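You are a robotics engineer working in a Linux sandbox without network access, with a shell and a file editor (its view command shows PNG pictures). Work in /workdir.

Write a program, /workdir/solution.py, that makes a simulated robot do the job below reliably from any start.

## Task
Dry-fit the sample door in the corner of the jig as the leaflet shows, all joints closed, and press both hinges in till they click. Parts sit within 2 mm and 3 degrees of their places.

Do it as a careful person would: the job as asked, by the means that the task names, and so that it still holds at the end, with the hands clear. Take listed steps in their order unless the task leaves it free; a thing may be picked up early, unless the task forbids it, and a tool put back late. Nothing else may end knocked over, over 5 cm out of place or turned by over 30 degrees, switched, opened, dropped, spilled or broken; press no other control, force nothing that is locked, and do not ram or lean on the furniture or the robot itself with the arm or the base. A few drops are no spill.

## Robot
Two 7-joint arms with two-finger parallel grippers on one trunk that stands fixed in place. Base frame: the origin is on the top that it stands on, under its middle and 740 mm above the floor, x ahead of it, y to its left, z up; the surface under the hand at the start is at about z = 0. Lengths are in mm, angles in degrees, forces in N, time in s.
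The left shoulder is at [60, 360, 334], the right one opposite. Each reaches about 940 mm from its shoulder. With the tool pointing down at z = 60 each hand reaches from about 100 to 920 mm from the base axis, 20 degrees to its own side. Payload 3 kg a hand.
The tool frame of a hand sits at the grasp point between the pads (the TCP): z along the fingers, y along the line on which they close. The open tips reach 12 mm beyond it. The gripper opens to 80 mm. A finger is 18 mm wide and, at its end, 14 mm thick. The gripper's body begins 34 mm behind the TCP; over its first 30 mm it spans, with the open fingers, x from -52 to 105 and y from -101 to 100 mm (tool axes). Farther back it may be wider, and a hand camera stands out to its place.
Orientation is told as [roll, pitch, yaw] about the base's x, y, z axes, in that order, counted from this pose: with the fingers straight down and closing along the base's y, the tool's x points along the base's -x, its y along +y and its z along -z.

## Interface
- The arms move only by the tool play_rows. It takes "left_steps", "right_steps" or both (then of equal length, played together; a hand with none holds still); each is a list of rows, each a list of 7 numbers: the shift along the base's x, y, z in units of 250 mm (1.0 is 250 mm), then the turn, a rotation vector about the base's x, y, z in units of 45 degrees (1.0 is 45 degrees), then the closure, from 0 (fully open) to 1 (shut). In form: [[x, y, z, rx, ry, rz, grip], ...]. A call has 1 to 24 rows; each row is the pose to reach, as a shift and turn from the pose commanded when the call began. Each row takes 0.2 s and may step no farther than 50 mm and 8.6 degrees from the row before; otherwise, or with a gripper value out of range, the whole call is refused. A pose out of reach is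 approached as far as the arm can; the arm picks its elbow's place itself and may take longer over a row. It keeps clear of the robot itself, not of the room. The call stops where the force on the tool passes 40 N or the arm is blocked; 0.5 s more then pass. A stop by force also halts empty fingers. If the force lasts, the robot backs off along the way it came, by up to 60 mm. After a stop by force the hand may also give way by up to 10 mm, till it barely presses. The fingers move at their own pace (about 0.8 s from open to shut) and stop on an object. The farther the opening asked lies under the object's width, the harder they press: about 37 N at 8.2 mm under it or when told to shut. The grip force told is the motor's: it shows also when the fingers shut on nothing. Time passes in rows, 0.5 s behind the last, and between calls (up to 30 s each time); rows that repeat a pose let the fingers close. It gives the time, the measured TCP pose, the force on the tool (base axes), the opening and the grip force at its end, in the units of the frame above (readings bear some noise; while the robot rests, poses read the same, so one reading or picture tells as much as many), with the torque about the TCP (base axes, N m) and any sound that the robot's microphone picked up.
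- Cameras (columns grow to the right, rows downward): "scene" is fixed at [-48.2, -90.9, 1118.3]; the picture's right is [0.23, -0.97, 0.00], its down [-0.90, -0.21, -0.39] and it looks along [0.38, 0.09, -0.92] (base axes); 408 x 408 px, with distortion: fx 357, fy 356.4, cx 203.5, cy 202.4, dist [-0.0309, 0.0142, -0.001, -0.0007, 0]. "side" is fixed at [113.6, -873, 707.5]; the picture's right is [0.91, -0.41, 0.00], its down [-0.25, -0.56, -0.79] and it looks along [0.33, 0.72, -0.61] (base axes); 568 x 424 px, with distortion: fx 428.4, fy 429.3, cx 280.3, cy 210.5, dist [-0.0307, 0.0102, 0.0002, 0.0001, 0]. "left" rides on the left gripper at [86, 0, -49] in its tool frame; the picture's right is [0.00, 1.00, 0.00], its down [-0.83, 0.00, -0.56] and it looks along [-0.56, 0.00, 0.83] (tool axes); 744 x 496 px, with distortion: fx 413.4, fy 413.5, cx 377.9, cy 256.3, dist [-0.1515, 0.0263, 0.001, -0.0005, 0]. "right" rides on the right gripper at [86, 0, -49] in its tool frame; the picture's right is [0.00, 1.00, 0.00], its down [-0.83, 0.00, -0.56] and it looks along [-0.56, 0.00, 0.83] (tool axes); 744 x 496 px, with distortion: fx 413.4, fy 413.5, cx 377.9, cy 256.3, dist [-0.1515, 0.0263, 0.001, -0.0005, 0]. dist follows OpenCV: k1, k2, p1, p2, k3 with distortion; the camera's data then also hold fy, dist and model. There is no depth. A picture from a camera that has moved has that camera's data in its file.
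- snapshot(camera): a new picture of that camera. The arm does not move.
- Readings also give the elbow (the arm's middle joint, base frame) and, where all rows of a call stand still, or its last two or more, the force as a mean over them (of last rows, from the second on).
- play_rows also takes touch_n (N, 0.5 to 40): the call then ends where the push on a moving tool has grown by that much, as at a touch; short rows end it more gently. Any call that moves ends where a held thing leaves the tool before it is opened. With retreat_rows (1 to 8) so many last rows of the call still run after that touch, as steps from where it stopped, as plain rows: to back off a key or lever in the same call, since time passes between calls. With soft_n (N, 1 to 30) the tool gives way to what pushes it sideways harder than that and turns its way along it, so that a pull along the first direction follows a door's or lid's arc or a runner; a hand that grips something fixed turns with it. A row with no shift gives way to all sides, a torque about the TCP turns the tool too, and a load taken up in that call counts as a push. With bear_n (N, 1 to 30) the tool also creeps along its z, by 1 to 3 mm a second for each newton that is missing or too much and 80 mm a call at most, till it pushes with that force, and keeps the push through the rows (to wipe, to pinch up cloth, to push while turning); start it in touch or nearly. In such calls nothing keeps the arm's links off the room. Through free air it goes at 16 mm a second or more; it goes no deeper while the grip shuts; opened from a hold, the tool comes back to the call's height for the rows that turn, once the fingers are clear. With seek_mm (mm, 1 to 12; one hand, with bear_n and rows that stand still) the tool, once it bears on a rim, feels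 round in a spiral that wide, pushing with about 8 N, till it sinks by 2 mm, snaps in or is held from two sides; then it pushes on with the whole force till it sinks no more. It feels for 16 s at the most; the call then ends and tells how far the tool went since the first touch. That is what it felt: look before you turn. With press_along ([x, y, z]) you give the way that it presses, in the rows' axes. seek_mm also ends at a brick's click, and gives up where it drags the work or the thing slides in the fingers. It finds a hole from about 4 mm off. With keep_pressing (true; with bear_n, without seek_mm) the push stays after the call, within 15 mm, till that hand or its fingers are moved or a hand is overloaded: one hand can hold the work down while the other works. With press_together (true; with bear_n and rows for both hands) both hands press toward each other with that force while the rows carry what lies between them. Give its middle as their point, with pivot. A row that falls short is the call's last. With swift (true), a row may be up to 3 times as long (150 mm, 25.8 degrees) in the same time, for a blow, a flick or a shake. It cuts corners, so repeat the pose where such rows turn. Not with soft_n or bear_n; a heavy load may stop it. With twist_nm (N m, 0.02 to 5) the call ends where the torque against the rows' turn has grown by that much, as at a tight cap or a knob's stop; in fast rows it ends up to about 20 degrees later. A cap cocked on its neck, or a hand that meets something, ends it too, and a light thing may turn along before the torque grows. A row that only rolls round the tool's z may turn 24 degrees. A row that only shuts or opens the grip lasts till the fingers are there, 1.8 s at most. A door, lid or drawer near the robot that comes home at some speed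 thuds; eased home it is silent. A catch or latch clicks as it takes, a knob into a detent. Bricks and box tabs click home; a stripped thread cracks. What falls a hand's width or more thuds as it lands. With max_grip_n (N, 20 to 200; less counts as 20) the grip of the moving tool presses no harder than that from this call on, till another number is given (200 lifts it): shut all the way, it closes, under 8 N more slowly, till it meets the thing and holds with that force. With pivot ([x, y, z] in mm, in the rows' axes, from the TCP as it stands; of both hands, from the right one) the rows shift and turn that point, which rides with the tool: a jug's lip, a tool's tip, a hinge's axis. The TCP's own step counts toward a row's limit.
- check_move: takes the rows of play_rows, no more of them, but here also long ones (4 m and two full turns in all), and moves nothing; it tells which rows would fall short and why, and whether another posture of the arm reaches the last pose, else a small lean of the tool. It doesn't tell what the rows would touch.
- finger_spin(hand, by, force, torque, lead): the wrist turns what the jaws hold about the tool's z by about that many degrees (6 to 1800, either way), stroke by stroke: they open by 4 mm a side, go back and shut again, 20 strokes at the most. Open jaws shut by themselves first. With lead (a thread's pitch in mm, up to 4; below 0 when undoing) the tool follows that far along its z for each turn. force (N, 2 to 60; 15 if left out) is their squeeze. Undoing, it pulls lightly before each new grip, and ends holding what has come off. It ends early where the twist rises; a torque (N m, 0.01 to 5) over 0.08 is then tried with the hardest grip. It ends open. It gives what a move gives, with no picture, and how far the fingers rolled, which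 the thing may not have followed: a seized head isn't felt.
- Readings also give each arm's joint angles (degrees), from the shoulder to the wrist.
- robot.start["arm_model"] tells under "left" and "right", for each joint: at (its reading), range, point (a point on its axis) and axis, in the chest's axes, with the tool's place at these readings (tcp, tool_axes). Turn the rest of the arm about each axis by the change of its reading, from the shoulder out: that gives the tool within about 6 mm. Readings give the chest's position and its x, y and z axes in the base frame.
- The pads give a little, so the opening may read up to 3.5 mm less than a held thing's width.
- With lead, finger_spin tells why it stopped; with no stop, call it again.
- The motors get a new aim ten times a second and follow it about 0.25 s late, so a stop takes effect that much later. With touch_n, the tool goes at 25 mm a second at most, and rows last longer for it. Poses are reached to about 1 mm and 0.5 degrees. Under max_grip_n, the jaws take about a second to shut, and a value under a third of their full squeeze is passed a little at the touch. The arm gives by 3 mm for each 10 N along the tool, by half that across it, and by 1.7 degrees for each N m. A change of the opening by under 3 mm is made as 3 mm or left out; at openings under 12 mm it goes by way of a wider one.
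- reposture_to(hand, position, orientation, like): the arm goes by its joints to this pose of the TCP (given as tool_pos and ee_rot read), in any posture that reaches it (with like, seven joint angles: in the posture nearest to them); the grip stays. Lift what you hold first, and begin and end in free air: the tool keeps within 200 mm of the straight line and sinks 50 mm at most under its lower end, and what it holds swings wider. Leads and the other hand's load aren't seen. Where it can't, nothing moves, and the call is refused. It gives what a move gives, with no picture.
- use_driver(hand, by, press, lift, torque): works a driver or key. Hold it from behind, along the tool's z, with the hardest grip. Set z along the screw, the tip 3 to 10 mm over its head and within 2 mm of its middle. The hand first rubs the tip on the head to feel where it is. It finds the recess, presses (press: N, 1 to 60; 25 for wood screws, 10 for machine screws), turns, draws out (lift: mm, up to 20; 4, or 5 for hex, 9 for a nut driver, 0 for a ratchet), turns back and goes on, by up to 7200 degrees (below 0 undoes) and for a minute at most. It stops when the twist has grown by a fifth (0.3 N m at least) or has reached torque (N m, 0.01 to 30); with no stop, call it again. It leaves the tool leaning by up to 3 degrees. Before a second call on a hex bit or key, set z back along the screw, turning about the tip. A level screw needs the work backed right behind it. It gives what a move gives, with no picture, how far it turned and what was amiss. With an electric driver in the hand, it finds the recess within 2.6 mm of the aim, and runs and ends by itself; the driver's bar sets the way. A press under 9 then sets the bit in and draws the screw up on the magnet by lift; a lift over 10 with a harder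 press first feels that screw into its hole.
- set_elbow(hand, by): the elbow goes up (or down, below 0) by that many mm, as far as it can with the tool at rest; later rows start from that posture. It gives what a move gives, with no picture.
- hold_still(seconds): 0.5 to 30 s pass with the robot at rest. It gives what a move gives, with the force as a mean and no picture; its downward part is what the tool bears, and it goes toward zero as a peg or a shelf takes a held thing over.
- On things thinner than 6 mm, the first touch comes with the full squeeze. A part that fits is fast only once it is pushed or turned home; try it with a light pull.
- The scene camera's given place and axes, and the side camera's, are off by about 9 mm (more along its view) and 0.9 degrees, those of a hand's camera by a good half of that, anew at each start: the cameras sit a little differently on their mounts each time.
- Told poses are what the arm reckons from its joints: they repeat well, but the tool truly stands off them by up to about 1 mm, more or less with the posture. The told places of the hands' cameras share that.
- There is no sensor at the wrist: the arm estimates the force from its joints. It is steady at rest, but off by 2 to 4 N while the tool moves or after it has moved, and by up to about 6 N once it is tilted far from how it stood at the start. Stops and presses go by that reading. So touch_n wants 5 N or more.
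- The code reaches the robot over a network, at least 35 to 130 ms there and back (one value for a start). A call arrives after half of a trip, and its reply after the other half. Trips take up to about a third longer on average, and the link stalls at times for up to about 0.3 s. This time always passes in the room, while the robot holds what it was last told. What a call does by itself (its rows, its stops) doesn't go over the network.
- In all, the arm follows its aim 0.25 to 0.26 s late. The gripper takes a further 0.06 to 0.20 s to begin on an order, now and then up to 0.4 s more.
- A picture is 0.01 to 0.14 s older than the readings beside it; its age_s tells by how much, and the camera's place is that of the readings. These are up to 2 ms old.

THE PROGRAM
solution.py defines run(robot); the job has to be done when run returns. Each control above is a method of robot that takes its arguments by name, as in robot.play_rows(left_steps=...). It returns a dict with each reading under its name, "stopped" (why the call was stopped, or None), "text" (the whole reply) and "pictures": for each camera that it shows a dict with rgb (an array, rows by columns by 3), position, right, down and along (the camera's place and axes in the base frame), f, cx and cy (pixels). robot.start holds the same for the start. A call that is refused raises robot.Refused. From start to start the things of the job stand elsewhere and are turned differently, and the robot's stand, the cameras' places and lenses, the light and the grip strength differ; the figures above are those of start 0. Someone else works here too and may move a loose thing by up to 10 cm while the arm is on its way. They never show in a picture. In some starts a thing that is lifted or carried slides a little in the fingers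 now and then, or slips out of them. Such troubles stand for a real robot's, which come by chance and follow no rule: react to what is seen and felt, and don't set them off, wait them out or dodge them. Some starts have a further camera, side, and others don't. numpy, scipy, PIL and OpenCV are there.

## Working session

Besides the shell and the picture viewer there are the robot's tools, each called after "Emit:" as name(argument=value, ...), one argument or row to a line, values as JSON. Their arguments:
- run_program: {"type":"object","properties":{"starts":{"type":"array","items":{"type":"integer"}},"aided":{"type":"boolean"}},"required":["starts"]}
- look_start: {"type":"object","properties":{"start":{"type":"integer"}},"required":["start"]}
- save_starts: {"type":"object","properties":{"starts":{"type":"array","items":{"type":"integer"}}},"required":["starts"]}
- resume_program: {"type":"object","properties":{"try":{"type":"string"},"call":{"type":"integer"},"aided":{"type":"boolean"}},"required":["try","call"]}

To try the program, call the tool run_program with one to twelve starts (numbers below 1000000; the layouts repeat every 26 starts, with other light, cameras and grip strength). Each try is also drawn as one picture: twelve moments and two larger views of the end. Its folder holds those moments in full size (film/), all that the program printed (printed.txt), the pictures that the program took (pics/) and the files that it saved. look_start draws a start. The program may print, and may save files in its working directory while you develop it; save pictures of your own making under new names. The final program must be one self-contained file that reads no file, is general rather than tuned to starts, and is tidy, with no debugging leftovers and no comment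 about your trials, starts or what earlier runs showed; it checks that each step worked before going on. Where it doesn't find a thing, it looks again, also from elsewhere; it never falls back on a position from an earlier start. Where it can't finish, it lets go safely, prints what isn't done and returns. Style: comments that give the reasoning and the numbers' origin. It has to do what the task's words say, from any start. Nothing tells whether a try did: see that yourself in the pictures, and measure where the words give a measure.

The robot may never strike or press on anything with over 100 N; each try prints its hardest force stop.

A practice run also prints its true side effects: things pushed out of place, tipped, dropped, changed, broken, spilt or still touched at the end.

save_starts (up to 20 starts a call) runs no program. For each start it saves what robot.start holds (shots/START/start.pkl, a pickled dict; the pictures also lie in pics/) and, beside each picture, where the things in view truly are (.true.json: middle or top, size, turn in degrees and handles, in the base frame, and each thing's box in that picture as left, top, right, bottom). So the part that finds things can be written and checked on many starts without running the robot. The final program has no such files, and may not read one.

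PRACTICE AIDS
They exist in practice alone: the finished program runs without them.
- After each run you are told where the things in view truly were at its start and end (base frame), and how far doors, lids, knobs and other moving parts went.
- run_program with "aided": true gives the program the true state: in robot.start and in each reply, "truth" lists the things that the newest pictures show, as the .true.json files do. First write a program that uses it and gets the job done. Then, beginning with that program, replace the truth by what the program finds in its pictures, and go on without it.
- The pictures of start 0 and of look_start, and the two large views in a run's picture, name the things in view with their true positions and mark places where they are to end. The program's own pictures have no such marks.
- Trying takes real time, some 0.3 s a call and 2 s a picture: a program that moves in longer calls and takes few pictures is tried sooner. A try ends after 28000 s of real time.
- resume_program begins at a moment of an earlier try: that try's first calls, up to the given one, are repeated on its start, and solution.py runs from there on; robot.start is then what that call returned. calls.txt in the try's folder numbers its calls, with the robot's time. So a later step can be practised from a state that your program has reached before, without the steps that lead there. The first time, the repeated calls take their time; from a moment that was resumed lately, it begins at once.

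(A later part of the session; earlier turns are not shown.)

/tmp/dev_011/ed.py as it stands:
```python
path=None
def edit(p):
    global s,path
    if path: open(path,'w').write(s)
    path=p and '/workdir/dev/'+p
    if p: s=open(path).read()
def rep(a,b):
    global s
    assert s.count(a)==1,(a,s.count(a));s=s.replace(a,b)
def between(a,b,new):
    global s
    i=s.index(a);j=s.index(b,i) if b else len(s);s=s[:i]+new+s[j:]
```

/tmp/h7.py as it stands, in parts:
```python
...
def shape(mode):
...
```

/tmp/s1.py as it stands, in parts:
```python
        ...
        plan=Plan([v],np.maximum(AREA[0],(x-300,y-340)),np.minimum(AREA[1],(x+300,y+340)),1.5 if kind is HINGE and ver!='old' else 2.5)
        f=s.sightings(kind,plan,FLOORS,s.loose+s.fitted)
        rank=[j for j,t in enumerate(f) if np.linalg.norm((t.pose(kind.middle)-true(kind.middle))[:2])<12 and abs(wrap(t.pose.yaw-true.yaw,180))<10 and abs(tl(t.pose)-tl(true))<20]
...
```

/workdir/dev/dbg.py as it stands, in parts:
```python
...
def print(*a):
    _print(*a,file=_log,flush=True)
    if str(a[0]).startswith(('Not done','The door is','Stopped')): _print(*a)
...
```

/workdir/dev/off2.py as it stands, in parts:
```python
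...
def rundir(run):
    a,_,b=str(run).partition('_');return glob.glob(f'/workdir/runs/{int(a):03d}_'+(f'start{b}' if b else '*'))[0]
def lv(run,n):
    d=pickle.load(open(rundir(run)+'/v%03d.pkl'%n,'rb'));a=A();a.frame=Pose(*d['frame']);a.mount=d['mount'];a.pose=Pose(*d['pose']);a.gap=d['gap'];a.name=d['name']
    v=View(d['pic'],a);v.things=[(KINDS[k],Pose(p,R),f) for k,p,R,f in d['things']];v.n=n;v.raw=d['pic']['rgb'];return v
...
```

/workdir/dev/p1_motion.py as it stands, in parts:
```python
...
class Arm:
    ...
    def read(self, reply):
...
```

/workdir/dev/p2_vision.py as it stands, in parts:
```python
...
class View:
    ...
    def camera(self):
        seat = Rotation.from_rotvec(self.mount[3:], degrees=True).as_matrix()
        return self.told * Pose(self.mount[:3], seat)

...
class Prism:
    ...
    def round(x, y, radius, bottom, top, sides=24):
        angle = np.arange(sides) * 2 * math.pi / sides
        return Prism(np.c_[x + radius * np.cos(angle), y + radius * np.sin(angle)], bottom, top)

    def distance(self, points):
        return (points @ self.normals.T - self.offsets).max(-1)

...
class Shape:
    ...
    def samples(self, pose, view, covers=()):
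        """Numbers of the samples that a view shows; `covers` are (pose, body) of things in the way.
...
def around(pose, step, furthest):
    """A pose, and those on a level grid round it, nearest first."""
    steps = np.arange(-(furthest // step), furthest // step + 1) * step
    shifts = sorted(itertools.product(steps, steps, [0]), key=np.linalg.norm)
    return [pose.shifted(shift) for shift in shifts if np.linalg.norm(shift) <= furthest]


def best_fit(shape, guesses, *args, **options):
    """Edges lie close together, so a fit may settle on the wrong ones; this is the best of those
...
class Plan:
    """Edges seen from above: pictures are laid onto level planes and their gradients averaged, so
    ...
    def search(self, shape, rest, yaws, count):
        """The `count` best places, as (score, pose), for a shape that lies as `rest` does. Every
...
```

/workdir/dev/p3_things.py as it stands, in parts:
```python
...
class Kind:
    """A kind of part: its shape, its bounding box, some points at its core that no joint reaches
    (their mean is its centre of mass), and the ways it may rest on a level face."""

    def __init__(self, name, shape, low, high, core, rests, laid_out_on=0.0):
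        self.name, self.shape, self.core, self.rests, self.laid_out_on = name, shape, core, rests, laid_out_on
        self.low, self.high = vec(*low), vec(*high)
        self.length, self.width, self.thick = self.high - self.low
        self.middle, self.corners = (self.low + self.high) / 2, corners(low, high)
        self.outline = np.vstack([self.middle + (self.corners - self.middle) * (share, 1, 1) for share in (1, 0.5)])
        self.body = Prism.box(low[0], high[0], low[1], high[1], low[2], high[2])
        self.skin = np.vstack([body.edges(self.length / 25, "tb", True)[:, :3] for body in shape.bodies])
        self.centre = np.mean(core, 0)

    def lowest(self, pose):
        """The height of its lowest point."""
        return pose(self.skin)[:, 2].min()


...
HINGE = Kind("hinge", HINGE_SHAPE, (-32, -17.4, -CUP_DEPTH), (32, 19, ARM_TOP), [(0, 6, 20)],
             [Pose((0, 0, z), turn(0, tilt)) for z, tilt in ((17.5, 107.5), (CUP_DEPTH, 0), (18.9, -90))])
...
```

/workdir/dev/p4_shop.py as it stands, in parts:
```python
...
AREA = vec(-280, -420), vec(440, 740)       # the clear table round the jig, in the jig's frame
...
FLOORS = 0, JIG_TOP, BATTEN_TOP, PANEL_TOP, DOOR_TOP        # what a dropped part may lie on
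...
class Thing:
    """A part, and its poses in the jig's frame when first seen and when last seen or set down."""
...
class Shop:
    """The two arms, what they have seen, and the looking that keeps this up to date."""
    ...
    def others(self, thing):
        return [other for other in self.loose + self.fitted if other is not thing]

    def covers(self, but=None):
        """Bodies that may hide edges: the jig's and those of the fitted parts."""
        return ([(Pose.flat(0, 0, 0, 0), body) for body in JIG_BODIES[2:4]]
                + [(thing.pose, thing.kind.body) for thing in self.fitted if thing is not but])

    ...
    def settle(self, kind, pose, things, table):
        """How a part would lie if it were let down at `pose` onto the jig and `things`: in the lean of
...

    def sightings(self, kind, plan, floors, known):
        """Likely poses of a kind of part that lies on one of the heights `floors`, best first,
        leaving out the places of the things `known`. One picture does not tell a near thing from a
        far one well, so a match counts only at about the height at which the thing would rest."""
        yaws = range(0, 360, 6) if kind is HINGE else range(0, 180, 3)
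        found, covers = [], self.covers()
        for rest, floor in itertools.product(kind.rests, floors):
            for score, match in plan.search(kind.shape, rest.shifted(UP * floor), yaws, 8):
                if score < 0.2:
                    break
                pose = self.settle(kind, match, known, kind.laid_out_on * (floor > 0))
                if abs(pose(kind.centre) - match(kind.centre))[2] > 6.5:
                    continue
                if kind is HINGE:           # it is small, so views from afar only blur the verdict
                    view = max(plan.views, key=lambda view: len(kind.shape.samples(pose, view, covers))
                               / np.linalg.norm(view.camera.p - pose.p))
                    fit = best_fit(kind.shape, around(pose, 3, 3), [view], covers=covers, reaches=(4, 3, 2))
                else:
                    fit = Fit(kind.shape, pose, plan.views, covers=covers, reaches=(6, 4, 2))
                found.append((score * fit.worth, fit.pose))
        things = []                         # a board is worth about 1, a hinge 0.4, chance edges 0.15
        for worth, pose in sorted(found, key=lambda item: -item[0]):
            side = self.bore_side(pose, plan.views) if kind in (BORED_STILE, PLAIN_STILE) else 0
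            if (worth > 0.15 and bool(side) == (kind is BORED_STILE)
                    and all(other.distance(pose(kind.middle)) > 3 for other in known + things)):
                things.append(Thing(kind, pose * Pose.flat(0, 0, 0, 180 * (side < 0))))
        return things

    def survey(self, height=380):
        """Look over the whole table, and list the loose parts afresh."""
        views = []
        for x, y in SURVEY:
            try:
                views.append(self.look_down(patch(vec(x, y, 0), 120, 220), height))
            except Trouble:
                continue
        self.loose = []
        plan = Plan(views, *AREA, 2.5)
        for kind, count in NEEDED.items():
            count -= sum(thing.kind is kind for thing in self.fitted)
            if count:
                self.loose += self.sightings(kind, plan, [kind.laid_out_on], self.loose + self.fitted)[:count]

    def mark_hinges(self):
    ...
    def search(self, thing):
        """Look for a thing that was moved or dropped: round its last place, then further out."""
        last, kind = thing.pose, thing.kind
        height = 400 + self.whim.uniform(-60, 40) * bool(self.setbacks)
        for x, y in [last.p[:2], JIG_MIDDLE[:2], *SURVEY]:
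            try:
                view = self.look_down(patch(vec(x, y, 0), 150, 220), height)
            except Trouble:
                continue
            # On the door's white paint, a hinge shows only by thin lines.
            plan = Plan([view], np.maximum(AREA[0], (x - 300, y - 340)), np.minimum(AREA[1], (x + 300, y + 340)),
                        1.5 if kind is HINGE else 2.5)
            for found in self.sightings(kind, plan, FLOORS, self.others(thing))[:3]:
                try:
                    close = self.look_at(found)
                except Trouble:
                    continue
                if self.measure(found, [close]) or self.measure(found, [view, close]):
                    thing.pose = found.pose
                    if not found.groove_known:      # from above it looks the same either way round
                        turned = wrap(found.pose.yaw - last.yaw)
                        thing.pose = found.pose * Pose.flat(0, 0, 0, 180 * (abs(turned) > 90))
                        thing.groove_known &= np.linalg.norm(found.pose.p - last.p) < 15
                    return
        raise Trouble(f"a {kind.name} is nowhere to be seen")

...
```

```bash
cd /workdir && cat dev/off2.py dev/off.py | head -70; cat dev/dbg.py; grep -n -i -m12 "survey\|snap\|view" runs/038_start152/log.txt | cut -c1-160
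```

```text
exec(open('/workdir/dev/off.py').read())
KINDS={k.name:k for k in (BORED_STILE,PLAIN_STILE,RAIL,SLAT,HINGE)}
class A: pass
def rundir(run):
    a,_,b=str(run).partition('_');return glob.glob(f'/workdir/runs/{int(a):03d}_'+(f'start{b}' if b else '*'))[0]
def lv(run,n):
    d=pickle.load(open(rundir(run)+'/v%03d.pkl'%n,'rb'));a=A();a.frame=Pose(*d['frame']);a.mount=d['mount'];a.pose=Pose(*d['pose']);a.gap=d['gap'];a.name=d['name']
    v=View(d['pic'],a);v.things=[(KINDS[k],Pose(p,R),f) for k,p,R,f in d['things']];v.n=n;v.raw=d['pic']['rgb'];return v
def lab(im,t): return cv2.putText(im,str(t),(5,22),0,.7,(0,0,255),2)
def sheet(run,ns,cols=3,f=.7,over=True):
    vs=[lv(run,n) for n in ns];tile([lab(draw(v,[(k.shape,p) for k,p,_ in v.things] if over else [],f),v.n) for v in vs],cols)
if __name__=='__main__' and len(sys.argv)>2:
    ns=[int(x) for x in sys.argv[2].split(',')];sheet(sys.argv[1],ns,1 if len(ns)==1 else 2 if len(ns)<=4 else 3,float(sys.argv[3]) if len(sys.argv)>3 else (1 if len(ns)<=4 else .7),len(sys.argv)<5)
import sys,pickle,glob,json,os,time
exec(''.join(open(n).read() for n in sorted(glob.glob('/workdir/dev/p[0-9]_*.py'))))
np.set_printoptions(suppress=True,precision=2,linewidth=160)
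class FakeArm:
    def __init__(s,pic,mount,gap=80):
        s.frame=Pose.flat(0,0,0,0);s.mount=mount
        u,_,vt=np.linalg.svd(np.c_[pic['right'],pic['down'],pic['along']])
        cam=Pose(pic['position'],u@vt);seat=Pose(CAMERA_AT,np.c_[(0,1,0),(-.827,0,-.562),(-.562,0,.827)])
        s.pose=cam*seat.inverse();s.gap=gap
def load(f,mounts,n=None,gap=80):
    pic,o=pickle.load(open(f,'rb'));b=os.path.basename(f)
    n=n or o.get('arm') or ('left' if b.startswith(('parts','stile','rail','g')) or (b[0]=='l' and b[1].isdigit()) else 'right')
    return View(pic,FakeArm(pic,mounts[n],gap))
def draw(v,items,f=2,crop=None,covers=()):
    im=cv2.resize(np.clip(255*(v.rgb/255)**.8,0,255).astype(np.uint8),None,fx=f,fy=f,interpolation=cv2.INTER_CUBIC);allp=[]
    for shape,pose in items:
        k=shape.samples(pose,v,covers);px=v.project(pose(shape.points[k]));allp+=list(px)
        for x,y in px: cv2.circle(im,(int((x+.5)*f),int((y+.5)*f)),1,(0,255,0),-1)
    if crop:
        c=(np.mean(allp,0)*f).astype(int) if allp else (0,0);im=np.pad(im,((crop,crop),(crop,crop),(0,0)))[c[1]:c[1]+2*crop,c[0]:c[0]+2*crop]
    return np.ascontiguousarray(im[::-1,::-1,::-1])
def tile(ims,cols,out='/tmp/l.png'):
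    ims=list(ims)+[ims[0]*0]*(-len(ims)%cols);cv2.imwrite(out,np.vstack([np.hstack(ims[i:i+cols]) for i in range(0,len(ims),cols)]))

import pickle, time
np.set_printoptions(suppress=True,precision=1,linewidth=170)
CNT=[0]
_print=print;_log=open('log.txt','w')
def print(*a):
    _print(*a,file=_log,flush=True)
    if str(a[0]).startswith(('Not done','The door is','Stopped')): _print(*a)
def T(a): return 't%.0f'%a.reply['time']
def P(p): return '%s y%.1f t%.1f'%(p.p.round(1),p.yaw,math.degrees(math.acos(min(1,p.R[2,2]))))
def show(a,tag=''):
    o=a.reply;n=a.name
    print(' ',tag,n[0],T(a),'aim',a.aim.p.round(1),'d',(a.pose.p-a.aim.p).round(1),'F',a.force.round(1),'gap',a.gap,'J',a.joints.round().astype(int).tolist(),(o['stopped'] or '')[:75],'')
def wrapm(cls,name,after):
    old=getattr(cls,name)
    def new(self,*a,**k):
        r=old(self,*a,**k);after(self,r,*a,**k);return r
    setattr(cls,name,new)
def _snap(self,arm):
    pic=self.robot.snapshot(camera=arm.name)['pictures'][arm.name];v=View(pic,arm);CNT[0]+=1;v.n=CNT[0]
    pickle.dump(dict(pic=pic,name=arm.name,frame=(arm.frame.p,arm.frame.R),mount=arm.mount.copy(),pose=(arm.pose.p,arm.pose.R),gap=arm.gap,
      things=[(t.kind.name,t.pose.p,t.pose.R,t in self.fitted) for t in self.loose+self.fitted]),open('v%03d.pkl'%v.n,'wb'))
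    return v
Shop.snap=_snap
def _fit(self,r,shape,pose,views,*a,**k):
    import sys
    who=sys._getframe(2).f_code.co_name
    if who in('sightings','best_fit','locate') or who=='anchor' and self.shown.sum()==0 or who=='calibrate' and len(views)<6 or who=='anchor' and (self.share>.6 or self.shown.sum()<20) or who=='measure' and self.share>(.62 if shape.kind==ANY else .85) and self.worst>.5 or who=='review' and self.hits.sum()>=.8*self.shown.sum(): return
    print('  fit',who,[getattr(v,'n',0) for v in views],P(self.pose),'moved',(self.pose.p-pose.p).round(1),'s%.2f w%.2f k%.2f'%(self.share,self.worst,self.slack),views[0].mount.round(2).tolist() if k.get('mount') is not None else '')
wrapm(Fit,'__init__',_fit)
_bf=best_fit
def best_fit(shape,guesses,views,*a,**k):
    import sys
    f=_bf(shape,guesses,views,*a,**k);who=sys._getframe(1).f_code.co_name
    if who=='line_up' or who=='measure' and not(f.share>(.66 if shape.kind==ANY else .85) and f.worst>.5 and np.linalg.norm(f.pose.p-guesses[0].p)<4):
        print('  best',who,[getattr(v,'n',0) for v in views],P(f.pose),'moved',(f.pose.p-guesses[0].p).round(1),'s%.2f w%.2f k%.2f'%(f.share,f.worst,f.slack))
    return f
def _gl(self,r,*a):
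    import sys
    if sys._getframe(2).f_code.co_name=='carry' and not r[0]<6: print('  glide cost %.1f'%r[0])
wrapm(Arm,'glide',_gl)
_rp=Arm.reposture
def _rp2(self,q):
    try: _rp(self,q)
    except self.robot.Refused as e:
        print('  REFUSED',self.name[0],self.joints.round().astype(int).tolist(),q.round().astype(int).tolist(),'own %.0f room %.0f'%tuple(c[0] for c in self.clearances(q[None])),str(e)[:260]);raise
    if np.abs(self.joints-q).max()>15: print('  OTHER POSTURE',self.name[0],q.round().astype(int).tolist(),self.joints.round().astype(int).tolist())
Arm.reposture=_rp2
_T=Trouble.__init__
def _tr(self,*a):
    _T(self,*a);print('  TROUBLE',*a)
Trouble.__init__=_tr
def _mv(self,r,goal,*a,**k):
    if r or np.abs(self.force).max()>12: show(self,'move')
    if r and 'as much as was asked' not in r: print('   TEXT',r,'|',' / '.join(l for l in self.reply['text'].split('\n') if not l.startswith(('left_','right_','chest','time'))))
wrapm(Arm,'move',_mv)
wrapm(Arm,'set_gap',lambda self,r,gap,**k:show(self,'gap%g'%gap) if gap==0 and 1<self.gap<30 else None)
wrapm(Shop,'survey',lambda self,r,*a:[print(' found',t.kind.name,P(t.pose)) for t in self.loose])
wrapm(Shop,'find_groove',lambda self,r,t:print(' groove',t.kind.name,P(t.pose),t.groove_known))
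def _obs(self,r,t):
    k=len(self.boards)
    if t.kind is HINGE: print(T(self.busy),'hinge',P(t.pose))
    else:
        o,y=STEPS[k].error(t.pose);print(T(self.busy),STEPS[k].name,'offset',o.round(2).tolist(),'yaw %.2f'%y,P(t.pose)[-5:])
wrapm(Shop,'observe',_obs)
wrapm(Joiner,'review',lambda self,r:print(T(self.busy),'REVIEW',' '.join('(%.1f %.1f %.1f)'%(*s.error(t.pose)[0][:2],s.error(t.pose)[1]) for t,s in zip(self.boards,STEPS))))
wrapm(Shop,'shows_groove',lambda self,r,t,side:r is None and print('  side not seen',side))
wrapm(Joiner,'insert',lambda self,r,arm,put:show(arm,'inserted %s'%(arm.pose.p-put.p).round(1)))
wrapm(Joiner,'line_up',lambda self,r,arm,grip,seat:print('  lineup',(r.p-seat(grip.p)).round(1),P(r)))
wrapm(Arm,'read',lambda self,r,reply:reply.get('heard') and print('  HEARD',reply['heard'],T(self),self.force.round(1)))
for _n in ('lay','slide','push','stage','stand_up','press_in','search','take_out','drag'):
    def _w(old,n):
        def new(self,*a,**k):
            print(' >',n,*[x for x in a[2:] if not isinstance(x,Pose)]);return old(self,*a,**k)
        return new
    setattr(Joiner,_n,_w(getattr(Joiner,_n),_n))
wrapm(Joiner,'drag',lambda self,r,t:show(self.busy,'dragged to '+P(t.pose)))
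19:t177 REVIEW (-0.4 -0.0 0.0)
26:t254 REVIEW (-0.5 0.0 0.1) (-0.2 0.0 0.0)
33:t316 REVIEW (-0.4 -0.0 0.0) (-0.4 0.0 0.0) (0.3 -0.4 -0.0)
39:t381 REVIEW (-0.5 -0.0 0.0) (-0.4 -0.1 0.0) (-0.0 -0.3 -0.0) (0.1 -0.5 0.2)
45:t465 REVIEW (-0.1 -0.1 0.1) (0.2 -0.3 0.0) (-0.0 -0.5 -0.0) (-0.0 -0.8 -0.1) (-0.1 0.2 0.0)
52:t543 REVIEW (-0.5 0.2 0.0) (-0.4 0.1 -0.0) (0.0 -0.2 0.2) (0.0 -0.3 0.0) (-0.0 0.5 0.3) (-0.9 1.0 0.3)
59:t634 REVIEW (-0.6 -0.0 -0.0) (-0.4 -0.2 0.0) (0.0 0.0 0.0) (0.0 0.0 0.0) (0.0 0.0 0.0) (-1.1 0.8 0.3) (-0.5 0.3 0.1)
67:t728 REVIEW (-0.8 -0.0 0.0) (-0.0 -0.3 -0.0) (0.0 0.0 0.0) (0.0 0.0 0.0) (0.0 0.0 0.0) (0.0 0.0 0.0) (-0.0 0.4 0.0) (-0.1 0.0 0.1)
87:  HEARD snap t850 [ 1.2 -3.2 15. ]
89:t856 REVIEW (-0.5 0.1 0.1) (-0.0 -0.3 0.0) (0.0 0.0 0.0) (0.0 0.0 0.0) (0.0 0.0 0.0) (0.0 0.0 0.0) (0.0 0.3 0.0) (-0.1 -0.0 0.1)
109:  HEARD snap t978 [ 3.1 -4.9 19.8]
111:t985 REVIEW (-0.4 0.5 -0.1) (-0.0 -0.0 -0.0) (0.0 0.0 0.0) (0.0 0.0 0.0) (0.0 0.0 0.0) (0.0 0.0 0.0) (0.0 0.3 0.0) (-0.1 0.1 0.0)
```

```bash
cd /workdir && cat > /tmp/s2.py <<'EOF'
import sys,glob,re
runs=sys.argv[1:];sys.argv=sys.argv[:1]
exec(open('/workdir/dev/off2.py').read())
for run in runs:
  for d in sorted(glob.glob(f'/workdir/runs/{int(run):03d}_*')):
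    r=run+'_'+d.split('start')[1];ns=[int(f[-7:-4]) for f in sorted(glob.glob(d+'/v*.pkl'))][:40]
    vs=[]
    for n in ns:
        v=lv(r,n)
        if v.things: first=v;break
        vs.append(v)
    else: continue
    vs=vs[-4:]
    s=Shop.__new__(Shop);s.loose=[];s.fitted=[];it=iter(vs)
    s.look_down=lambda *a,**k:next(it)
    t0=time.time();s.survey()
    errs=[]
    for k,p,f in first.things:
        c=[t for t in s.loose if t.kind is k]
        if not c: errs.append('MISSING '+k.name);continue
        t=min(c,key=lambda t:np.linalg.norm(t.pose.p-p.p))
        errs.append('%.1f/%.0f'%(np.linalg.norm(t.pose.p-p.p),np.degrees(np.arccos(np.clip(t.pose.R[:,2]@p.R[:,2],-1,1)))))
    print(r,len(first.things),len(s.loose),' '.join(errs),'%.0fs'%(time.time()-t0),flush=True)
EOF
(OMP_NUM_THREADS=1 timeout 550 python3 /tmp/s2.py 38 > /tmp/o38.txt 2>&1 &) ; OMP_NUM_THREADS=1 timeout 550 python3 /tmp/s2.py 32 > /tmp/o32.txt 2>&1; sleep 5; cat /tmp/o38.txt /tmp/o32.txt | cut -c1-160
```

```text
38_152 10 10 0.0/0 0.0/0 0.0/0 0.0/0 0.0/0 0.0/0 0.0/0 0.0/0 0.3/0 157.1/28 4s
38_154 10 10 0.0/0 0.0/0 0.0/0 0.0/0 0.0/0 0.0/0 0.0/0 0.0/0 0.3/0 0.3/0 4s
38_155 10 10 0.0/0 0.0/0 0.0/0 0.0/0 0.0/0 0.0/0 0.0/0 0.0/0 0.4/0 0.4/0 5s
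38_156 10 10 0.0/0 0.0/0 0.0/0 0.0/0 0.0/0 0.0/0 0.0/0 0.0/0 1.9/1 0.3/0 4s
38_157 10 10 0.0/0 0.0/0 0.0/0 0.0/0 0.0/0 0.0/0 0.0/0 0.0/0 0.3/0 0.4/0 5s
38_158 10 10 0.0/0 0.0/0 0.0/0 0.0/0 0.0/0 0.0/0 0.0/0 0.0/0 0.3/0 0.3/0 5s
38_159 10 10 0.0/0 0.0/0 0.0/0 0.0/0 0.0/0 0.0/0 0.0/0 0.0/0 0.4/0 0.4/0 4s
38_160 10 10 0.0/0 0.0/0 0.0/0 0.0/0 0.0/0 0.0/0 0.0/0 0.0/0 0.3/0 0.4/0 4s
38_161 10 10 0.0/0 0.0/0 0.0/0 0.0/0 0.0/0 0.0/0 0.0/0 0.0/0 0.3/0 0.3/0 4s
38_162 10 10 0.0/0 0.0/0 0.0/0 0.0/0 0.0/0 0.0/0 0.0/0 0.0/0 0.4/0 0.3/0 4s
38_163 10 10 0.0/0 0.0/0 0.0/0 0.0/0 0.0/0 0.0/0 0.0/0 0.0/0 0.4/0 0.4/0 4s
32_140 10 10 0.0/0 0.0/0 0.0/0 0.0/0 0.0/0 0.0/0 0.0/0 0.0/0 0.3/0 4.4/18 4s
32_141 10 10 0.0/0 0.0/0 0.0/0 0.0/0 0.0/0 0.0/0 0.0/0 0.0/0 0.3/0 1.3/1 5s
32_142 10 10 0.0/0 0.0/0 0.0/0 0.0/0 0.0/0 0.0/0 0.0/0 0.0/0 0.3/0 0.3/0 5s
32_143 10 10 0.0/0 0.0/0 0.0/0 0.0/0 0.0/0 0.0/0 0.0/0 0.0/0 0.3/0 0.4/0 4s
32_144 10 10 0.0/0 0.0/0 0.0/0 0.0/0 0.0/0 0.0/0 0.0/0 0.0/0 0.3/0 0.3/0 4s
32_145 10 10 0.0/0 0.0/0 0.0/0 0.0/0 0.0/0 0.0/0 0.0/0 0.0/0 0.4/0 0.3/0 4s
32_146 10 10 0.0/0 0.0/0 0.0/0 0.0/0 0.0/0 0.0/0 0.0/0 0.0/0 0.3/0 0.3/0 4s
32_147 10 10 0.0/0 0.0/0 0.0/0 0.0/0 0.0/0 0.0/0 0.0/0 0.0/0 0.4/0 0.5/0 5s
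32_148 10 10 0.0/0 0.0/0 0.0/0 0.0/0 0.0/0 0.0/0 0.0/0 0.0/0 0.4/0 0.3/0 4s
32_149 10 10 0.0/0 0.0/0 0.0/0 0.0/0 0.0/0 0.0/0 0.0/0 0.0/0 0.3/0 0.3/0 4s
32_150 10 10 0.0/0 0.0/0 0.0/0 0.0/0 0.0/0 0.0/0 0.0/0 0.0/0 0.3/0 0.3/0 4s
32_151 10 10 0.0/0 0.0/0 0.0/0 0.0/0 0.0/0 0.0/0 0.0/0 0.0/0 0.0/0 0.4/0 4s
```

```bash
cd /workdir && grep -n "hinge" runs/038_start152/log.txt | head -8 | cut -c1-160;  grep -n "hinge" runs/032_start140/log.txt | head -4 | cut -c1-160; cat > /tmp/s3.py <<'EOF'
import sys,glob,re
rs=sys.argv[1:];sys.argv=sys.argv[:1]
exec(open('/workdir/dev/off2.py').read())
for r in rs:
    d=rundir(r);ns=[int(f[-7:-4]) for f in sorted(glob.glob(d+'/v*.pkl'))][:40]
    vs=[]
    for n in ns:
        v=lv(r,n)
        if v.things: first=v;break
        vs.append(v)
    vs=vs[-4:]
    s=Shop.__new__(Shop);s.loose=[];s.fitted=[];it=iter(vs)
    s.look_down=lambda *a,**k:next(it)
    s.survey()
    print(r,[v.n for v in vs],[(t.pose.p.round(),round(t.pose.yaw),t.pose.R[2,2].round(2)) for t in s.loose if t.kind is HINGE],[(p.p.round(),round(p.yaw),p.R[2,2].round(2)) for k,p,f in first.things if k is HINGE])
    plan=Plan(vs,*AREA,2.5);kind=HINGE;covers=s.covers();known=[t for t in s.loose if t.kind is not HINGE];found=[]
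    for ri,rest in enumerate(kind.rests):
        for score,match in plan.search(kind.shape,rest,range(0,360,6),8):
            pose=s.settle(kind,match,known,0)
            view = max(plan.views, key=lambda view: len(kind.shape.samples(pose, view, covers))/ np.linalg.norm(view.camera.p - pose.p))
            fit = best_fit(kind.shape, around(pose, 3, 3), [view], covers=covers, reaches=(4, 3, 2))
            fit2 = best_fit(kind.shape, around(match, 2, 2), [view], covers=covers, reaches=(4, 3, 2))
            found.append((round(score*fit.worth,3),round(score,2),round(fit.worth,2),round(fit2.worth,2),ri,view.n,fit.pose.p.round(),round(fit.pose.yaw),(pose(kind.centre)-match(kind.centre)).round(1)))
    for f in sorted(found,key=lambda f:-f[0])[:6]: print('  ',f)
EOF
OMP_NUM_THREADS=1 python3 /tmp/s3.py 38_152 32_140 | cut -c1-260
```

```text
12: found hinge [ 13.5 461.2  17.5] y-62.6 t107.5
13: found hinge [-80.4 587.1  17.5] y-91.7 t107.5
68:t733 hinge [-80.3 587.1  17.5] y-91.7 t107.5
73:t770 hinge [128.3 207.8  41.8] y-0.0 t107.5
79:t814 hinge [149.9 279.1  42.5] y24.8 t0.0
90:t864 hinge [ 12.9 460.8  17.5] y-63.6 t107.5
93:t900 hinge [156.9 206.5  41.8] y0.2 t107.5
100:t940 hinge [109.6 280.   42.5] y-0.2 t0.0
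12: found hinge [-138.3  462.3   17.5] y106.7 t107.5
13: found hinge [-67.4 614.5  17.5] y97.0 t107.5
237:Not done: slat 4, second rail, plain stile, first hinge, second hinge, a last look that shows all joints closed
38_152 [16, 17, 18, 19] [(array([ 13., 461.,  17.]), -63, np.float64(-0.3)), (array([132., 470.,  14.]), -92, np.float64(0.99))] [(array([ 13., 461.,  18.]), -63, np.float64(-0.3)), (array([-80., 587.,  18.]), -92, np.float64(-0.3))]
   (np.float64(0.343), 0.44, np.float64(0.78), np.float64(0.75), 0, 18, array([ 13., 461.,  17.]), -63, array([ 0. ,  0. , -0.3]))
   (np.float64(0.215), 0.35, np.float64(0.62), np.float64(0.36), 1, 19, array([132., 470.,  14.]), -92, array([0. , 0. , 2.4]))
   (np.float64(0.189), 0.32, np.float64(0.59), np.float64(0.56), 2, 18, array([ 10., 457.,  19.]), 115, array([0., 0., 0.]))
   (np.float64(0.188), 0.33, np.float64(0.57), np.float64(0.56), 0, 18, array([-80., 587.,  17.]), -92, array([ 0. ,  0. , -0.3]))
   (np.float64(0.148), 0.44, np.float64(0.33), np.float64(0.34), 2, 17, array([-26., -25.,  29.]), -92, array([ 0. ,  0. , 11.7]))
   (np.float64(0.143), 0.39, np.float64(0.37), np.float64(0.39), 2, 17, array([ -1., -16.,  41.]), -89, array([ 0.,  0., 22.]))
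32_140 [16, 17, 18, 19] [(array([-138.,  462.,   17.]), 107, np.float64(-0.3)), (array([-66., 618.,  19.]), -79, np.float64(0.0))] [(array([-138.,  462.,   18.]), 107, np.float64(-0.3)), (array([-67., 614.,  18.]), 97, np.float64(-0.3))]
   (np.float64(0.317), 0.41, np.float64(0.77), np.float64(0.76), 0, 18, array([-138.,  462.,   17.]), 107, array([ 0. ,  0. , -0.3]))
   (np.float64(0.272), 0.45, np.float64(0.6), np.float64(0.6), 2, 18, array([-134.,  463.,   19.]), -73, array([0., 0., 0.]))
   (np.float64(0.184), 0.43, np.float64(0.43), np.float64(0.4), 2, 18, array([-66., 618.,  19.]), -79, array([0., 0., 0.]))
   (np.float64(0.183), 0.43, np.float64(0.43), np.float64(0.44), 0, 18, array([-68., 615.,  17.]), 96, array([ 0. ,  0. , -0.3]))
   (np.float64(0.156), 0.42, np.float64(0.37), np.float64(0.51), 1, 19, array([244., 557.,  13.]), 62, array([0. , 0. , 1.6]))
   (np.float64(0.146), 0.37, np.float64(0.4), np.float64(0.41), 1, 19, array([135., 490.,  12.]), -116, array([0. , 0. , 1.1]))
```

```bash
cd /workdir && python3 dev/off2.py 38_152 18,19 1.2
```

```text
(no output)
```

View /tmp/l.png

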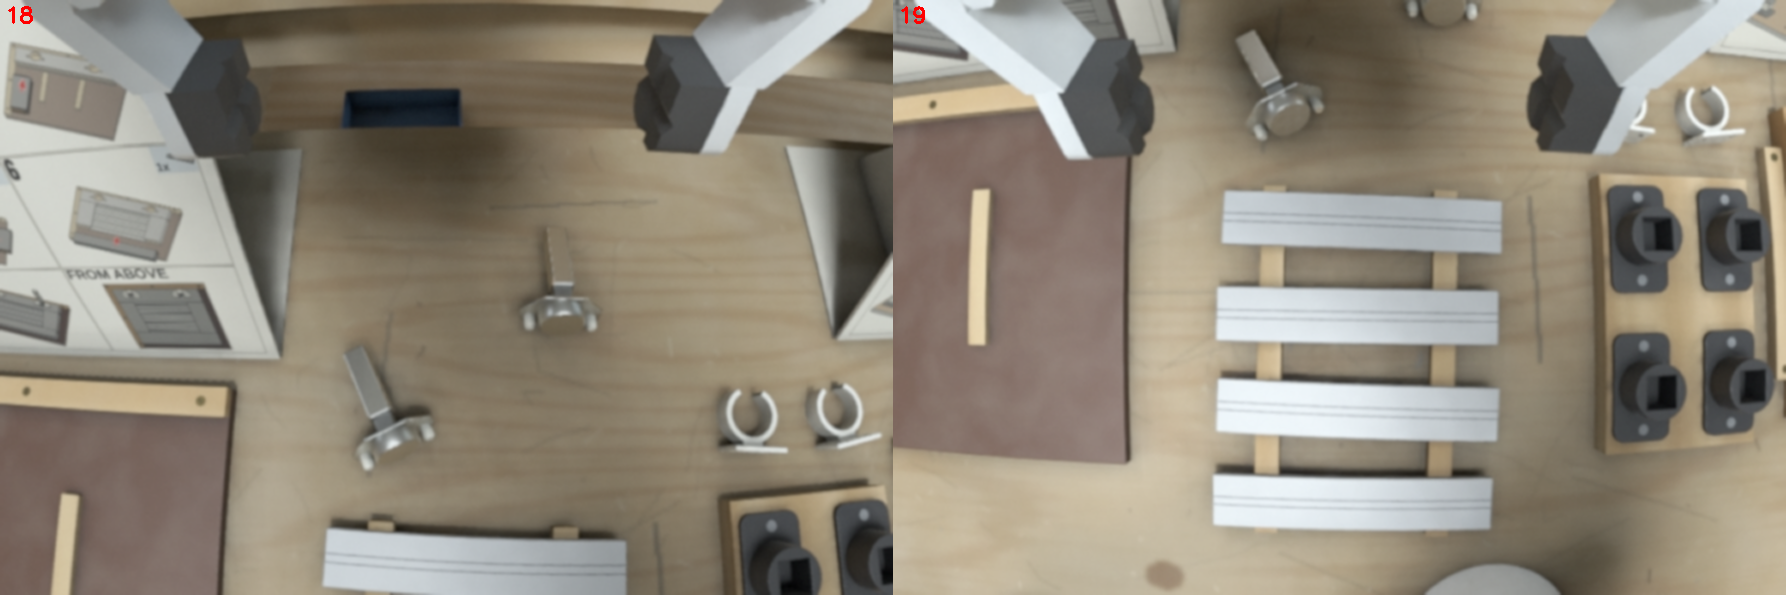

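```bash
cd /workdir && cat > /tmp/s4.py <<'EOF'
import sys,glob,re
runs=sys.argv[1:];sys.argv=sys.argv[:1]
exec(open('/workdir/dev/off2.py').read())
for run in runs:
  for d in sorted(glob.glob(f'/workdir/runs/{int(run):03d}_*')):
    r=run+'_'+d.split('start')[1];ns=[int(f[-7:-4]) for f in sorted(glob.glob(d+'/v*.pkl'))][:40]
    vs=[]
    for n in ns:
        v=lv(r,n)
        if v.things: first=v;break
        vs.append(v)
    else: continue
    vs=vs[-4:]
    s=Shop.__new__(Shop);s.loose=[];s.fitted=[]
    known=[Thing(k,p) for k,p,f in first.things if k is not HINGE];true=[p for k,p,f in first.things if k is HINGE]
    out=[]
    for cell in (2.5,1.5):
        t0=time.time()
        plan=Plan(vs,*AREA,cell);kind=HINGE;covers=s.covers();found=[]
        for ri,rest in enumerate(kind.rests):
            for score,match in plan.search(kind.shape,rest,range(0,360,6),8):
                if score<.2: break
                pose=s.settle(kind,match,known,0)
                if abs(pose(kind.centre)-match(kind.centre))[2]>6.5: continue
                view = max(plan.views, key=lambda view: len(kind.shape.samples(pose, view, covers))/ np.linalg.norm(view.camera.p - pose.p))
                fit = best_fit(kind.shape, around(pose, 3, 3), [view], covers=covers, reaches=(4, 3, 2))
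                if all(o.distance(fit.pose(kind.middle))>3 for o in known): found.append((score*fit.worth,ri,fit.pose))
        tw=[max([w for w,ri,p in found if ri==0 and np.linalg.norm(p.p-t.p)<5],default=0) for t in true]
        fw=[max([w for w,ri,p in found if ri==q and all(np.linalg.norm(p(kind.middle)-t(kind.middle))>25 for t in true)],default=0) for q in range(3)]
        out.append('true %s false %s %.0fs'%(np.round(tw,2),np.round(fw,2),time.time()-t0))
    print(r,' | '.join(out),flush=True)
EOF
(OMP_NUM_THREADS=1 timeout 550 python3 /tmp/s4.py 38 > /tmp/o38.txt 2>&1 &) ; OMP_NUM_THREADS=1 timeout 550 python3 /tmp/s4.py 32 > /tmp/o32.txt 2>&1; sleep 5; cat /tmp/o38.txt /tmp/o32.txt | cut -c1-160
```

```text
38_152 true [0.34 0.19] false [0.07 0.22 0.12] 2s | true [0.39 0.21] false [0.11 0.11 0.12] 4s
38_154 true [0.4  0.36] false [0.09 0.2  0.16] 2s | true [0.42 0.41] false [0.13 0.16 0.08] 4s
38_155 true [0.41 0.26] false [0.11 0.2  0.13] 3s | true [0.44 0.27] false [0.08 0.14 0.14] 4s
38_156 true [0.42 0.39] false [0.13 0.18 0.08] 2s | true [0.44 0.45] false [0.13 0.18 0.11] 4s
38_157 true [0.54 0.43] false [0.08 0.14 0.12] 2s | true [0.56 0.44] false [0.07 0.16 0.13] 4s
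38_158 true [0.41 0.32] false [0.09 0.19 0.1 ] 2s | true [0.44 0.33] false [0.08 0.15 0.1 ] 4s
38_159 true [0.46 0.28] false [0.11 0.18 0.13] 2s | true [0.49 0.3 ] false [0.12 0.17 0.13] 4s
38_160 true [0.43 0.38] false [0.1  0.13 0.11] 2s | true [0.54 0.44] false [0.   0.16 0.11] 4s
38_161 true [0.5  0.28] false [0.12 0.18 0.14] 3s | true [0.49 0.31] false [0.1  0.15 0.1 ] 4s
38_162 true [0.36 0.33] false [0.09 0.14 0.13] 3s | true [0.41 0.37] false [0.19 0.18 0.16] 4s
38_163 true [0.42 0.28] false [0.12 0.15 0.13] 2s | true [0.48 0.32] false [0.12 0.13 0.12] 4s
32_140 true [0.32 0.18] false [0.1  0.16 0.12] 3s | true [0.37 0.  ] false [0.1  0.22 0.12] 4s
32_141 true [0.37 0.21] false [0.06 0.17 0.13] 3s | true [0.4 0. ] false [0.06 0.18 0.11] 4s
32_142 true [0.47 0.47] false [0.11 0.25 0.1 ] 3s | true [0.55 0.51] false [0.09 0.18 0.15] 4s
32_143 true [0.36 0.27] false [0.09 0.24 0.12] 2s | true [0.42 0.28] false [0.   0.21 0.11] 4s
32_144 true [0.38 0.31] false [0.12 0.18 0.13] 2s | true [0.4 0.3] false [0.   0.21 0.12] 4s
32_145 true [0.41 0.33] false [0.09 0.2  0.12] 2s | true [0.46 0.38] false [0.12 0.2  0.11] 4s
32_146 true [0.42 0.29] false [0.1  0.17 0.11] 2s | true [0.   0.38] false [0.19 0.16 0.18] 4s
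32_147 true [0.43 0.24] false [0.08 0.19 0.12] 3s | true [0.45 0.28] false [0.08 0.12 0.14] 4s
32_148 true [0.35 0.35] false [0.1  0.17 0.11] 2s | true [0.4  0.43] false [0.09 0.16 0.11] 4s
32_149 true [0.45 0.33] false [0.1  0.17 0.11] 3s | true [0.48 0.34] false [0.12 0.23 0.11] 4s
32_150 true [0.52 0.32] false [0.09 0.17 0.14] 2s | true [0.55 0.4 ] false [0.08 0.23 0.12] 4s
32_151 true [0.   0.32] false [0.07 0.14 0.09] 2s | true [0.   0.38] false [0.   0.12 0.16] 4s
```

```bash
cd /workdir && cat > /tmp/e.py <<'EOF'
exec(open('/workdir/dev/ed.py').read())
edit('p4_shop.py')
rep('''    def sightings(self, kind, plan, floors, known):
        """Likely poses of a kind of part that lies on one of the heights `floors`, best first,
        leaving out the places of the things `known`. One picture does not tell a near thing from a
        far one well, so a match counts only at about the height at which the thing would rest."""
''','''    def sightings(self, kind, plan, rests, floors, known):
        """Likely poses of a kind of part that lies in one of `rests` on one of the heights `floors`, best
        first, leaving out the places of the things `known`. One picture does not tell a near thing from
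        a far one well, so a match counts only at about the height at which the thing would rest."""
''')
rep("itertools.product(kind.rests, floors)","itertools.product(rests, floors)")
rep('''        """Look over the whole table, and list the loose parts afresh."""''','''        """Look over the whole table, and list afresh the loose parts that lie as they were laid out."""''')
rep('''                self.loose += self.sightings(kind, plan, [kind.laid_out_on], self.loose + self.fitted)[:count]
''','''                self.loose += self.sightings(kind, plan, kind.rests[:1], [kind.laid_out_on], self.others(None))[:count]
''')
rep("self.sightings(kind, plan, FLOORS, self.others(thing))","self.sightings(kind, plan, kind.rests, FLOORS, self.others(thing))")
edit('p3_things.py')
rep("and the ways it may rest on a level face.","and the ways it may rest on a level face, the usual one first.")
edit(None)
EOF
python3 /tmp/e.py; sed -i 's/s.sightings(kind,plan,FLOORS/s.sightings(kind,plan,kind.rests,FLOORS/' /tmp/s1.py
(OMP_NUM_THREADS=1 timeout 550 python3 /tmp/s2.py 38 30 > /tmp/o38.txt 2>&1 &) ; OMP_NUM_THREADS=1 timeout 550 python3 /tmp/s2.py 32 > /tmp/o32.txt 2>&1; sleep 45; cat /tmp/o38.txt /tmp/o32.txt | cut -c1-160; grep hinge runs/032_start151/log.txt | head -4
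```

```text
38_152 10 10 0.0/0 0.0/0 0.0/0 0.0/0 0.0/0 0.0/0 0.0/0 0.0/0 0.3/0 0.3/0 3s
38_154 10 10 0.0/0 0.0/0 0.0/0 0.0/0 0.0/0 0.0/0 0.0/0 0.0/0 0.3/0 0.3/0 3s
38_155 10 10 0.0/0 0.0/0 0.0/0 0.0/0 0.0/0 0.0/0 0.0/0 0.0/0 0.4/0 0.4/0 3s
38_156 10 10 0.0/0 0.0/0 0.0/0 0.0/0 0.0/0 0.0/0 0.0/0 0.0/0 1.9/1 0.3/0 3s
38_157 10 10 0.0/0 0.0/0 0.0/0 0.0/0 0.0/0 0.0/0 0.0/0 0.0/0 0.3/0 0.4/0 3s
38_158 10 10 0.0/0 0.0/0 0.0/0 0.0/0 0.0/0 0.0/0 0.0/0 0.0/0 0.3/0 0.3/0 2s
38_159 10 10 0.0/0 0.0/0 0.0/0 0.0/0 0.0/0 0.0/0 0.0/0 0.0/0 0.4/0 0.4/0 3s
38_160 10 10 0.0/0 0.0/0 0.0/0 0.0/0 0.0/0 0.0/0 0.0/0 0.0/0 0.3/0 0.4/0 3s
38_161 10 10 0.0/0 0.0/0 0.0/0 0.0/0 0.0/0 0.0/0 0.0/0 0.0/0 0.3/0 0.3/0 3s
38_162 10 10 0.0/0 0.0/0 0.0/0 0.0/0 0.0/0 0.0/0 0.0/0 0.0/0 0.4/0 0.3/0 2s
38_163 10 10 0.0/0 0.0/0 0.0/0 0.0/0 0.0/0 0.0/0 0.0/0 0.0/0 0.4/0 0.4/0 3s
30_128 10 10 0.0/0 0.0/0 0.0/0 0.0/0 0.0/0 0.0/0 0.0/0 0.0/0 0.3/0 0.3/0 3s
30_129 10 10 0.0/0 0.0/0 0.0/0 0.0/0 0.0/0 0.0/0 0.0/0 0.0/0 0.4/0 0.4/0 3s
30_130 10 10 0.0/0 0.0/0 0.0/0 0.0/0 0.0/0 0.0/0 0.0/0 0.0/0 0.3/0 0.3/0 3s
30_131 10 10 0.0/0 0.0/0 0.0/0 0.0/0 0.0/0 0.0/0 0.0/0 0.0/0 0.3/0 0.4/0 3s
30_132 10 10 0.0/0 0.0/0 0.0/0 0.0/0 0.0/0 0.0/0 0.0/0 0.0/0 0.3/0 0.3/0 3s
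30_133 10 10 0.0/0 0.0/0 0.0/0 0.0/0 0.0/0 0.0/0 0.0/0 0.0/0 0.4/0 0.4/0 3s
30_134 10 10 0.0/0 0.0/0 0.0/0 0.0/0 0.0/0 0.0/0 0.0/0 0.0/0 0.3/0 0.3/0 3s
30_135 10 10 0.0/0 0.0/0 0.0/0 0.0/0 0.0/0 0.0/0 0.0/0 0.0/0 0.3/0 0.3/0 3s
30_136 10 10 0.0/0 0.0/0 0.0/0 0.0/0 0.0/0 0.0/0 0.0/0 0.0/0 0.4/0 0.3/0 2s
30_137 10 10 0.0/0 0.0/0 0.0/0 0.0/0 0.0/0 0.0/0 0.0/0 0.0/0 0.3/0 0.4/0 2s
30_138 10 10 0.0/0 0.0/0 0.0/0 0.0/0 0.0/0 0.0/0 0.0/0 0.0/0 0.3/0 0.4/0 3s
30_139 10 10 0.0/0 0.0/0 0.0/0 0.0/0 0.0/0 0.0/0 0.0/0 0.0/0 0.3/0 0.3/0 3s
32_140 10 10 0.0/0 0.0/0 0.0/0 0.0/0 0.0/0 0.0/0 0.0/0 0.0/0 0.3/0 0.6/1 3s
32_141 10 10 0.0/0 0.0/0 0.0/0 0.0/0 0.0/0 0.0/0 0.0/0 0.0/0 0.3/0 1.3/1 3s
32_142 10 10 0.0/0 0.0/0 0.0/0 0.0/0 0.0/0 0.0/0 0.0/0 0.0/0 0.3/0 0.3/0 3s
32_143 10 10 0.0/0 0.0/0 0.0/0 0.0/0 0.0/0 0.0/0 0.0/0 0.0/0 0.3/0 0.4/0 3s
32_144 10 10 0.0/0 0.0/0 0.0/0 0.0/0 0.0/0 0.0/0 0.0/0 0.0/0 0.3/0 0.3/0 3s
32_145 10 10 0.0/0 0.0/0 0.0/0 0.0/0 0.0/0 0.0/0 0.0/0 0.0/0 0.4/0 0.3/0 3s
32_146 10 10 0.0/0 0.0/0 0.0/0 0.0/0 0.0/0 0.0/0 0.0/0 0.0/0 0.3/0 0.3/0 3s
32_147 10 10 0.0/0 0.0/0 0.0/0 0.0/0 0.0/0 0.0/0 0.0/0 0.0/0 0.4/0 0.5/0 3s
32_148 10 10 0.0/0 0.0/0 0.0/0 0.0/0 0.0/0 0.0/0 0.0/0 0.0/0 0.4/0 0.3/0 3s
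32_149 10 10 0.0/0 0.0/0 0.0/0 0.0/0 0.0/0 0.0/0 0.0/0 0.0/0 0.3/0 0.3/0 3s
32_150 10 10 0.0/0 0.0/0 0.0/0 0.0/0 0.0/0 0.0/0 0.0/0 0.0/0 0.3/0 0.3/0 2s
32_151 10 9 0.0/0 0.0/0 0.0/0 0.0/0 0.0/0 0.0/0 0.0/0 0.0/0 212.5/108 0.4/0 3s
 found hinge [  5.8 406.6  11.5] y110.2 t0.0
 found hinge [-149.5  551.3   17.5] y26.4 t107.5
t760 hinge [-150.   550.9   17.5] y25.9 t107.5
t799 hinge [128.8 206.9  41.8] y0.1 t107.5
```

```bash
cd /workdir && grep -n "hinge\|search\|TROUBLE" runs/032_start151/log.txt | cut -c1-140 | head -20; python3 dev/off2.py 32_151 18,19 1.2
```

```text
12: found hinge [  5.8 406.6  11.5] y110.2 t0.0
13: found hinge [-149.5  551.3   17.5] y26.4 t107.5
72:t760 hinge [-150.   550.9   17.5] y25.9 t107.5
76:t799 hinge [128.8 206.9  41.8] y0.1 t107.5
82:t842 hinge [110.7 279.   42.5] y-0.7 t0.0
96:t891 hinge [  5.9 406.3  11.5] y110.3 t0.0
110:The door is closed and both hinges have clicked in.
```

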